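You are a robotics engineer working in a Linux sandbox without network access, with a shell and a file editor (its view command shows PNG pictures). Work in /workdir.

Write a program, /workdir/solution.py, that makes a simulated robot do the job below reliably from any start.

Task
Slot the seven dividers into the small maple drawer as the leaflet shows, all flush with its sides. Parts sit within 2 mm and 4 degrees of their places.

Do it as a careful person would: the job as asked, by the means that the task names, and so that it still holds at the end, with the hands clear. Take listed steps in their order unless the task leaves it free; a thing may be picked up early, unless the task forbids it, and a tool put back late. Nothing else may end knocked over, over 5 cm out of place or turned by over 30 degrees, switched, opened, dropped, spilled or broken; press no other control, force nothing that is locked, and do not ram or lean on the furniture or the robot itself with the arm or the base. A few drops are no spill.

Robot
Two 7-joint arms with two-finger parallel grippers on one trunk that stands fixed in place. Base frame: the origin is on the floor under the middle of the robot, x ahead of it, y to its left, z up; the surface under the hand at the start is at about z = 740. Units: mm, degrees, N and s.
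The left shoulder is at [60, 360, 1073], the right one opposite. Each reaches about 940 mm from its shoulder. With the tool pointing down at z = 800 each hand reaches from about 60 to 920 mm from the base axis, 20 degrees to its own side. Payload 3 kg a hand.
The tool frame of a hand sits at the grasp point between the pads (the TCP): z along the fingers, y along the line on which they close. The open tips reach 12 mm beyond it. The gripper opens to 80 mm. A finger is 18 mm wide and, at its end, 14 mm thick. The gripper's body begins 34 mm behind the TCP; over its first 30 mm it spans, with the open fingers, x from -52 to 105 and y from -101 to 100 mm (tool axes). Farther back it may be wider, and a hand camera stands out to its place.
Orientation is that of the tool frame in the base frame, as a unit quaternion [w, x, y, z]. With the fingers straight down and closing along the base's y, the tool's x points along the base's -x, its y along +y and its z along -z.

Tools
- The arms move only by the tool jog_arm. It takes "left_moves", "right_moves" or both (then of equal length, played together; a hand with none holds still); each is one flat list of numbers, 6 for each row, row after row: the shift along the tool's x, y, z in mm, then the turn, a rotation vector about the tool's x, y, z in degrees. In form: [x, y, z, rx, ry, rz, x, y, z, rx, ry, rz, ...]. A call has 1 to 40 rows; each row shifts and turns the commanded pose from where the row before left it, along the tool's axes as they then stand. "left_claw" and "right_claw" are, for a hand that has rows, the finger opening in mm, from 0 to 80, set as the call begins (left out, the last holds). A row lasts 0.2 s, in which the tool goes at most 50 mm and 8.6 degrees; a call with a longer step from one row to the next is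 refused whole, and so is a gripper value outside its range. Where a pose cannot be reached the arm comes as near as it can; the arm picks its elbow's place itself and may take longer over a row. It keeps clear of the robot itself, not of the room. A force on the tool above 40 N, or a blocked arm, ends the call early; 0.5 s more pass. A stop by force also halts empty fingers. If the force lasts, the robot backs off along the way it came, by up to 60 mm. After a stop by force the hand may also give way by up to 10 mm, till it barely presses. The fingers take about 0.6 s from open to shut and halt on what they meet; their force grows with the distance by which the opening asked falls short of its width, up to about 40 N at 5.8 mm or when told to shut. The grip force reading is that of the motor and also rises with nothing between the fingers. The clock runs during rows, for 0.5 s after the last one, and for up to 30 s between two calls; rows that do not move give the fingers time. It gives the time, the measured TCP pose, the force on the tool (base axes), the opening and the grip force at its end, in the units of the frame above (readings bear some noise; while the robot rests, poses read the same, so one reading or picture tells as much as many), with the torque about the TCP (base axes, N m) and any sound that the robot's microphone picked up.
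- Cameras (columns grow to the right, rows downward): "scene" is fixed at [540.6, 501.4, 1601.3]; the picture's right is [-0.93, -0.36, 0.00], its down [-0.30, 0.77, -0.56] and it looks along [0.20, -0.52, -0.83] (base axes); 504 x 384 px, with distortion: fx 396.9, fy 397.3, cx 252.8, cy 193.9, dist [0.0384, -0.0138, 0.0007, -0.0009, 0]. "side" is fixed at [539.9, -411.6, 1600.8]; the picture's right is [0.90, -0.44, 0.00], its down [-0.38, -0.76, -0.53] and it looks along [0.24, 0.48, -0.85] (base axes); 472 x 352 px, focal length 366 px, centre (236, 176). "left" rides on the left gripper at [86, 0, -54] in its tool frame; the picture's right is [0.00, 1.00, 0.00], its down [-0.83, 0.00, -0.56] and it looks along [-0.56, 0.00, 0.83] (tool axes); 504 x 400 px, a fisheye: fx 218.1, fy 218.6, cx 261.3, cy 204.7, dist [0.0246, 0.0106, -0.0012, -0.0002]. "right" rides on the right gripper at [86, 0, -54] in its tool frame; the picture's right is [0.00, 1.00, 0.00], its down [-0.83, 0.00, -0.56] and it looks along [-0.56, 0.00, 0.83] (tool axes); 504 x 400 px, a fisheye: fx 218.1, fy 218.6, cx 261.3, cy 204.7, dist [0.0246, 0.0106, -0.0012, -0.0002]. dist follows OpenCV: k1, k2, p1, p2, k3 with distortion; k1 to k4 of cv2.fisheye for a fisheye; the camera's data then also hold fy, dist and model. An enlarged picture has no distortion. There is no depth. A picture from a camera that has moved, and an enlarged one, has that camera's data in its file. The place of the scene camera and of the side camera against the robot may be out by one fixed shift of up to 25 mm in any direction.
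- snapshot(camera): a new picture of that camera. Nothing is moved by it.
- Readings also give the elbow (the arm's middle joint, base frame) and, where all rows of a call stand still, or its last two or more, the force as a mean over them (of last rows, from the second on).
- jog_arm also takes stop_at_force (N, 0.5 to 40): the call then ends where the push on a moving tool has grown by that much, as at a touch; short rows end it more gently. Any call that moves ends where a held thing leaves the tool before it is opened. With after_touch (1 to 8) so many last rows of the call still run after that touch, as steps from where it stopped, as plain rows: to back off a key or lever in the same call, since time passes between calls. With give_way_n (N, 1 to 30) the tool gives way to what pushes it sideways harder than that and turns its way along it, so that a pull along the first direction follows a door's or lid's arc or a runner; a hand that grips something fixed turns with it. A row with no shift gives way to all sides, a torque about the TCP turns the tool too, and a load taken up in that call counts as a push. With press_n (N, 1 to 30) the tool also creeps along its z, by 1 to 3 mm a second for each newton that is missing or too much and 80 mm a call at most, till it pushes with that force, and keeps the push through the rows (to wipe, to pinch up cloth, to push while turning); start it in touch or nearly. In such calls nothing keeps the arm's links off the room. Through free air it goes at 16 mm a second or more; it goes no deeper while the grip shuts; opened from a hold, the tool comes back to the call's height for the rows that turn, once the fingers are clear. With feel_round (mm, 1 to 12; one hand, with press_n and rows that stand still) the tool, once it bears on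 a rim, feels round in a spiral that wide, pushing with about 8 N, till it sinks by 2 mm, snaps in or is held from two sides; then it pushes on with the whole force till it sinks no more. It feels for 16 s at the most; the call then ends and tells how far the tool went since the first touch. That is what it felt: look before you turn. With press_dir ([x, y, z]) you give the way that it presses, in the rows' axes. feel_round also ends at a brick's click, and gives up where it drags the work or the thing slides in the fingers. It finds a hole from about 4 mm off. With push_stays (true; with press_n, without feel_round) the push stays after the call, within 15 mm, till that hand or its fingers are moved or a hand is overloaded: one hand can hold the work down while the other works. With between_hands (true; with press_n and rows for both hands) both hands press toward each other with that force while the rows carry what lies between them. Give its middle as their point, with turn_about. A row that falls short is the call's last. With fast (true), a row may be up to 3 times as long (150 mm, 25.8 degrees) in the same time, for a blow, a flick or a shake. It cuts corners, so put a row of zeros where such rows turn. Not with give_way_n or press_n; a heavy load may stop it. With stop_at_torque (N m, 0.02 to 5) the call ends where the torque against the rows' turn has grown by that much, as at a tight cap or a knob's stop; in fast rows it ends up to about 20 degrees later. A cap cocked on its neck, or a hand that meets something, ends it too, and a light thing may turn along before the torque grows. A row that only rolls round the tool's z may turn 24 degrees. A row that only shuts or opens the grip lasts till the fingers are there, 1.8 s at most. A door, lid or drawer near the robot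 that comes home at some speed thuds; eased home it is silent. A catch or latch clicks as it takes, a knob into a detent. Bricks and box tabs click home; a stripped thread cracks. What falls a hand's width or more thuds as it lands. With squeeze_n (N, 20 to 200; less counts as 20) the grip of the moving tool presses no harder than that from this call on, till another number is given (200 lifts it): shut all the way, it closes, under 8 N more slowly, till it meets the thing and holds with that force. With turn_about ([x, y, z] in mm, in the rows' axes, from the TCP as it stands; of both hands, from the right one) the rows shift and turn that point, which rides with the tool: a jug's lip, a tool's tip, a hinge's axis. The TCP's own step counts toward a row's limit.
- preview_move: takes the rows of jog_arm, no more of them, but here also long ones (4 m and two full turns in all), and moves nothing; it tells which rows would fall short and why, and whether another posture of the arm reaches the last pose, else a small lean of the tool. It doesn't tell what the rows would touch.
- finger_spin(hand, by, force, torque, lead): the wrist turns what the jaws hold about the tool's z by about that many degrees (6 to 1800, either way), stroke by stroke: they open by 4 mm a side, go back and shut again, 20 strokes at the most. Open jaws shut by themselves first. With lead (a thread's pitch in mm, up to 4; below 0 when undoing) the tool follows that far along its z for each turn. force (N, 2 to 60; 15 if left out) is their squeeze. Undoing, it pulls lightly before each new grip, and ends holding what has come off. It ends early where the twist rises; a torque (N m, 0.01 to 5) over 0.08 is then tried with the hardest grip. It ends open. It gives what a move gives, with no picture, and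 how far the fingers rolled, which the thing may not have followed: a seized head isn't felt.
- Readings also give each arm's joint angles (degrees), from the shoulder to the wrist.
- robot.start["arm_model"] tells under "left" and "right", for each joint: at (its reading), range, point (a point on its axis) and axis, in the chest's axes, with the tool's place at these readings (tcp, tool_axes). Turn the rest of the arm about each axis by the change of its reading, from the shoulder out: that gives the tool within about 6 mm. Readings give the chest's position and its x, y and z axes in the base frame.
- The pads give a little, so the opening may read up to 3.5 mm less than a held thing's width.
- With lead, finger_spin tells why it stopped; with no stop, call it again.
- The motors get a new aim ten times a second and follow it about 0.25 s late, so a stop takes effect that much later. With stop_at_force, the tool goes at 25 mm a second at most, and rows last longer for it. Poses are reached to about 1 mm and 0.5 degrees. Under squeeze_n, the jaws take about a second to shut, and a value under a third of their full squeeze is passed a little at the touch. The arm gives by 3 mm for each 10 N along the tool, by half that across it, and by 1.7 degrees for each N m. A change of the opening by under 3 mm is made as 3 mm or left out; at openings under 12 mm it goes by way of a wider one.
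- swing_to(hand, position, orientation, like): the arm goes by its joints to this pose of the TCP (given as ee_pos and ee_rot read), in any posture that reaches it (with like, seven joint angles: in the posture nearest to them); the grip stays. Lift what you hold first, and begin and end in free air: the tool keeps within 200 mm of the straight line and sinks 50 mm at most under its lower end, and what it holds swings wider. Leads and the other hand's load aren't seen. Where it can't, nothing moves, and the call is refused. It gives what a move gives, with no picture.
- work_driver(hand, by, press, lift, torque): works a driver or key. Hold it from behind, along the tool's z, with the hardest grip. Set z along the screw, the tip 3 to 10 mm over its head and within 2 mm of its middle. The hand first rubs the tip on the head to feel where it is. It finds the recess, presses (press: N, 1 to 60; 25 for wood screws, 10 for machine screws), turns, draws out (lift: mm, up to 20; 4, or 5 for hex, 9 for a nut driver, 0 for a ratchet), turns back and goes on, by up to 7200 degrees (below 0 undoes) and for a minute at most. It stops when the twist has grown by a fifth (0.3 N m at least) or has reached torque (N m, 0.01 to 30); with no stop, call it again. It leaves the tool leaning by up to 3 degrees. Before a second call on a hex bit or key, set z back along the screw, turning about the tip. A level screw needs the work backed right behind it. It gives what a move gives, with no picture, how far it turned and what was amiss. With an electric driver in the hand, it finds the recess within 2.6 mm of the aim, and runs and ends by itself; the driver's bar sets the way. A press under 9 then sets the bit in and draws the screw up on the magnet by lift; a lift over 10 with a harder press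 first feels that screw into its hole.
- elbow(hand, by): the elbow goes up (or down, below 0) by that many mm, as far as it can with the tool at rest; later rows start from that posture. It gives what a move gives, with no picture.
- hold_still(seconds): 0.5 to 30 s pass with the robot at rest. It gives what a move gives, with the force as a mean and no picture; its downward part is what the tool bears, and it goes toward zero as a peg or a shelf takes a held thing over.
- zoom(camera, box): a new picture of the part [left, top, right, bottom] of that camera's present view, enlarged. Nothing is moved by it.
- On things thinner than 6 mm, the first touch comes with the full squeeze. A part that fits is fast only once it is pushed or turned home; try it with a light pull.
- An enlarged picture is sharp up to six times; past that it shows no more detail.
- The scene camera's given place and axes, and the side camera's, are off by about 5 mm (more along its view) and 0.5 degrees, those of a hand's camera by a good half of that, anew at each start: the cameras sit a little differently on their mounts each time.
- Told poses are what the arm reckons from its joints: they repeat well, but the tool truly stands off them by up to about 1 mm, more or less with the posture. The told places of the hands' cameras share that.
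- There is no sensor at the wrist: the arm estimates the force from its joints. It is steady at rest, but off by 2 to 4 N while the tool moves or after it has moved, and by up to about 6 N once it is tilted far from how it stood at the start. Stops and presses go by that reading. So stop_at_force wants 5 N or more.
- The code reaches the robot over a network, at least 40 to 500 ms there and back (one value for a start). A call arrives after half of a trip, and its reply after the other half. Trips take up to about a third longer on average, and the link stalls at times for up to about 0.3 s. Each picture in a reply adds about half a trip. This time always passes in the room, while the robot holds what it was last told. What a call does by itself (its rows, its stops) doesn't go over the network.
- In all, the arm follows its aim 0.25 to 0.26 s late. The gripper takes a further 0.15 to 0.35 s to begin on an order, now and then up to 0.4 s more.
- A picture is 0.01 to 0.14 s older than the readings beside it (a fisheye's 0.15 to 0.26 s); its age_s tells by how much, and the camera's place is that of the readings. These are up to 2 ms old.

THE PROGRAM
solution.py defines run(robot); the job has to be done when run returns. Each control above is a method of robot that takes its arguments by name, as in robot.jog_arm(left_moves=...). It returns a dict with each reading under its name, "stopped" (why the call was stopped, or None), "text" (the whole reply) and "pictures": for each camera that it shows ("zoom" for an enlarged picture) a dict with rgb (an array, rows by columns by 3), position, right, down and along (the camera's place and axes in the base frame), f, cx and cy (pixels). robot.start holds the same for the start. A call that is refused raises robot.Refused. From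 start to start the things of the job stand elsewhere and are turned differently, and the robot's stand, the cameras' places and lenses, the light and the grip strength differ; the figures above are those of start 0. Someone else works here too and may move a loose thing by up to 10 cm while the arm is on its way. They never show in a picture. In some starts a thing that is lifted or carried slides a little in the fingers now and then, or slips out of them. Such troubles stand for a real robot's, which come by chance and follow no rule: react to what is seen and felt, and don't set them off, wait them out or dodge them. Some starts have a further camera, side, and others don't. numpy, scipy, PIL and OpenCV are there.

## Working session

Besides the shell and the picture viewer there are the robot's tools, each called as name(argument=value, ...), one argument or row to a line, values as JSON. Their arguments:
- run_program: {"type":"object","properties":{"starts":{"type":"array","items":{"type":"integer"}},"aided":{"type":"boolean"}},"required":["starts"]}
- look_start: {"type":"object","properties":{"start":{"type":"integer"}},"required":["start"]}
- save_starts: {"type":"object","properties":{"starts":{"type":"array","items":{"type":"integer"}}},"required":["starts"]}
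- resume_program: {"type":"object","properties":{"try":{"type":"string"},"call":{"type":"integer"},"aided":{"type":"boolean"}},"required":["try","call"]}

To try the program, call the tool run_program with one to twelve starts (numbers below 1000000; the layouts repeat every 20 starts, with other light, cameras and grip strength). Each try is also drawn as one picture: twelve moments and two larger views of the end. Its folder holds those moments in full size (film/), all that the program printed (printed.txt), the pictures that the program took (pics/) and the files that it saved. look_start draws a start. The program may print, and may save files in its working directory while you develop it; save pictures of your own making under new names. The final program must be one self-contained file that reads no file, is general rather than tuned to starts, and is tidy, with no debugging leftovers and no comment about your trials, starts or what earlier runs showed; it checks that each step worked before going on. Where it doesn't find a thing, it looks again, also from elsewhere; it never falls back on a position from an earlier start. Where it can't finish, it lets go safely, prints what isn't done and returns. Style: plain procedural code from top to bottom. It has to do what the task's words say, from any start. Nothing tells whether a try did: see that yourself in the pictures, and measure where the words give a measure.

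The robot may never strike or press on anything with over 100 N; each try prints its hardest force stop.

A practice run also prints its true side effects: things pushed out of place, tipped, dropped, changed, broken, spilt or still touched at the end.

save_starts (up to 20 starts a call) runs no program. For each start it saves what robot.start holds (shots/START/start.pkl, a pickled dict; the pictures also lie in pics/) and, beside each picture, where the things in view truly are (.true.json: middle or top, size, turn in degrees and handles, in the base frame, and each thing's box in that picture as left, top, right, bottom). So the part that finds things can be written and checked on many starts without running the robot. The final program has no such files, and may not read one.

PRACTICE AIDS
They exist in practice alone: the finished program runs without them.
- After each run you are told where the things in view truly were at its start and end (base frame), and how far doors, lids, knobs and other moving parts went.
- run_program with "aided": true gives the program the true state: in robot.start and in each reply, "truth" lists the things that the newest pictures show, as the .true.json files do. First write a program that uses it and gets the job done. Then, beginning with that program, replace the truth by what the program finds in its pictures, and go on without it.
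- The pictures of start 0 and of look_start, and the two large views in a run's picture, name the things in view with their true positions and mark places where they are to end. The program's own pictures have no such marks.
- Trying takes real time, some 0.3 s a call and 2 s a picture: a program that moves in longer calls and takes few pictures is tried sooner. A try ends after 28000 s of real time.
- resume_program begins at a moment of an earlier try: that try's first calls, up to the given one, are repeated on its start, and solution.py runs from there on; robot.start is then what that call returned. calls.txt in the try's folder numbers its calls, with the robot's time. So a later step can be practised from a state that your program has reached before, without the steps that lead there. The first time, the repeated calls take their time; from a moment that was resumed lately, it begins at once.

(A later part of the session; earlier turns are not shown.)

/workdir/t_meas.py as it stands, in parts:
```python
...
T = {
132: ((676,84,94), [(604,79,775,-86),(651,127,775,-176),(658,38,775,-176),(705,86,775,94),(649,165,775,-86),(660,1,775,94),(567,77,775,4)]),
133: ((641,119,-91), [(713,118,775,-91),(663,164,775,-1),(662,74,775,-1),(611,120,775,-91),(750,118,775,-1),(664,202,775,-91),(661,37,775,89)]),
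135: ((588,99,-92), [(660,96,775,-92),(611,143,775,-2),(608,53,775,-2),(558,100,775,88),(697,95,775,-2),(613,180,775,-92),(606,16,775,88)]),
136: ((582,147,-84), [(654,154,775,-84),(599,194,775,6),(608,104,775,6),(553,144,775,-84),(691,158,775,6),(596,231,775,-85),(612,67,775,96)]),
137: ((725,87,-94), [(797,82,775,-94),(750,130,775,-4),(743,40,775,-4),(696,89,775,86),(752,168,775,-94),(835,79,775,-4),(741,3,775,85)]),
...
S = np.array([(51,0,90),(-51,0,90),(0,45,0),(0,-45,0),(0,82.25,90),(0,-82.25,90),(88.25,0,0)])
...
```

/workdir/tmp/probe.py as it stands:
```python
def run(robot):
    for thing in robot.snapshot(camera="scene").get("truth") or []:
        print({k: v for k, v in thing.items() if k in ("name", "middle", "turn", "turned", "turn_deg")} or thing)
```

resume_program(
  try="031_start145",
  call=283,
  aided=true,
)

```text
start 145: the program ran to its end; ended at 586 s after 1 calls; force stops 0; side effects: none; picture: runs/037_start145/film.png
truly, at the start (base frame, mm): small maple drawer middle [698.0, 51.0, 782.0], turned -87.0 degrees; cross divider middle [694.0, 259.0, 773.0], turned -1.0 degrees; long divider middle [694.0, 314.0, 773.0], turned -1.0 degrees; long divider middle [688.0, -209.0, 773.0], turned -3.0 degrees; cross divider middle [691.0, -154.0, 773.0], turned -3.0 degrees; short divider middle [635.0, 369.0, 773.0], turned -1.0 degrees; short divider middle [625.0, -260.0, 773.0], turned -3.0 degrees; short divider middle [745.0, -267.0, 773.0], turned -3.0 degrees; left divider board middle [694.0, 314.0, 751.0], turned -91.0 degrees; right divider board middle [688.0, -209.0, 751.0], turned -93.0 degrees
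truly, at the end (base frame, mm):
```

```bash
cd /workdir; cp solution.py tmp/probe.py; cp tmp/solution_final.py solution.py; md5sum solution.py runs/031_start151/solution.py
```

```text
697dcdb1264765ad71c1983a0ea6ee93  solution.py
697dcdb1264765ad71c1983a0ea6ee93  runs/031_start151/solution.py
```

```bash
cd /workdir; python - <<'E'
from t_meas import *
for n, (d, P) in T.items():
    P = np.array(P, float); best = []
    for da in np.linspace(-.5, .5, 21):
        a = np.radians(d[2] + 90 + da); R = np.array([[np.cos(a), -np.sin(a)], [np.sin(a), np.cos(a)]])
        q = (P[:, :2] - d[:2]) @ R - (21.5, 0); k = np.linalg.norm(q[:, None] - S[:, :2], axis=2).argmin(1); e = q - S[k, :2]
        best.append((((e - e.mean(0)) ** 2).sum(), da, np.linalg.norm(e, axis=1).max()))
    print(n, 'drawer turn %+.2f within its rounding -> worst xy %.1f' % min(best)[1:])
E
cmp solution.py runs/031_start151/solution.py && cmp solution.py runs/030_start132/solution.py && echo "solution.py is the build that ran"; tail -22 solution.py
```

```text
132 drawer turn -0.10 within its rounding -> worst xy 0.7
133 drawer turn +0.05 within its rounding -> worst xy 1.1
135 drawer turn -0.25 within its rounding -> worst xy 0.7
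136 drawer turn -0.30 within its rounding -> worst xy 0.8
137 drawer turn +0.00 within its rounding -> worst xy 0.7
138 drawer turn +0.15 within its rounding -> worst xy 1.2
139 drawer turn -0.25 within its rounding -> worst xy 1.1
140 drawer turn +0.25 within its rounding -> worst xy 1.2
141 drawer turn -0.40 within its rounding -> worst xy 0.9
146 drawer turn -0.40 within its rounding -> worst xy 1.3
147 drawer turn +0.50 within its rounding -> worst xy 0.9
148 drawer turn +0.25 within its rounding -> worst xy 0.8
149 drawer turn +0.25 within its rounding -> worst xy 0.9
150 drawer turn -0.15 within its rounding -> worst xy 1.1
151 drawer turn -0.50 within its rounding -> worst xy 1.4
solution.py is the build that ran

def run(robot):
    job = {"robot": robot, "reply": robot.start, "table": 740.0, "working": "right", "part": {"hand": None},
           "drawer": holder("drawer", [], np.eye(4)), "boards": [], "holders": []}
    job["aim"] = {hand: tool_pose(job, hand) for hand in HANDS}
    job["mount"] = {hand: inverse(job["aim"][hand]) @ camera_pose(robot.start["pictures"][hand]) for hand in HANDS}
    job["lens"] = dict(job["mount"])
    try:
        if survey(job):
            fill_drawer(job)
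    except robot.Refused as refusal:
        print("A move was refused:", refusal)
    if job["part"]["hand"]:
        put_aside(job, job["part"])
    if not push_back(job):
        print("Not done: the drawer is not back in its place.")
    park(job, job["working"])
    missing = [kind for kind, seats in LEAFLET for seat in seats if (kind, seat) not in job["drawer"]["parts"]]
    if missing:
        print(f"Not done: these dividers are not in the drawer: {', '.join(missing)}.")
    else:
        print("All seven dividers are in.")
```

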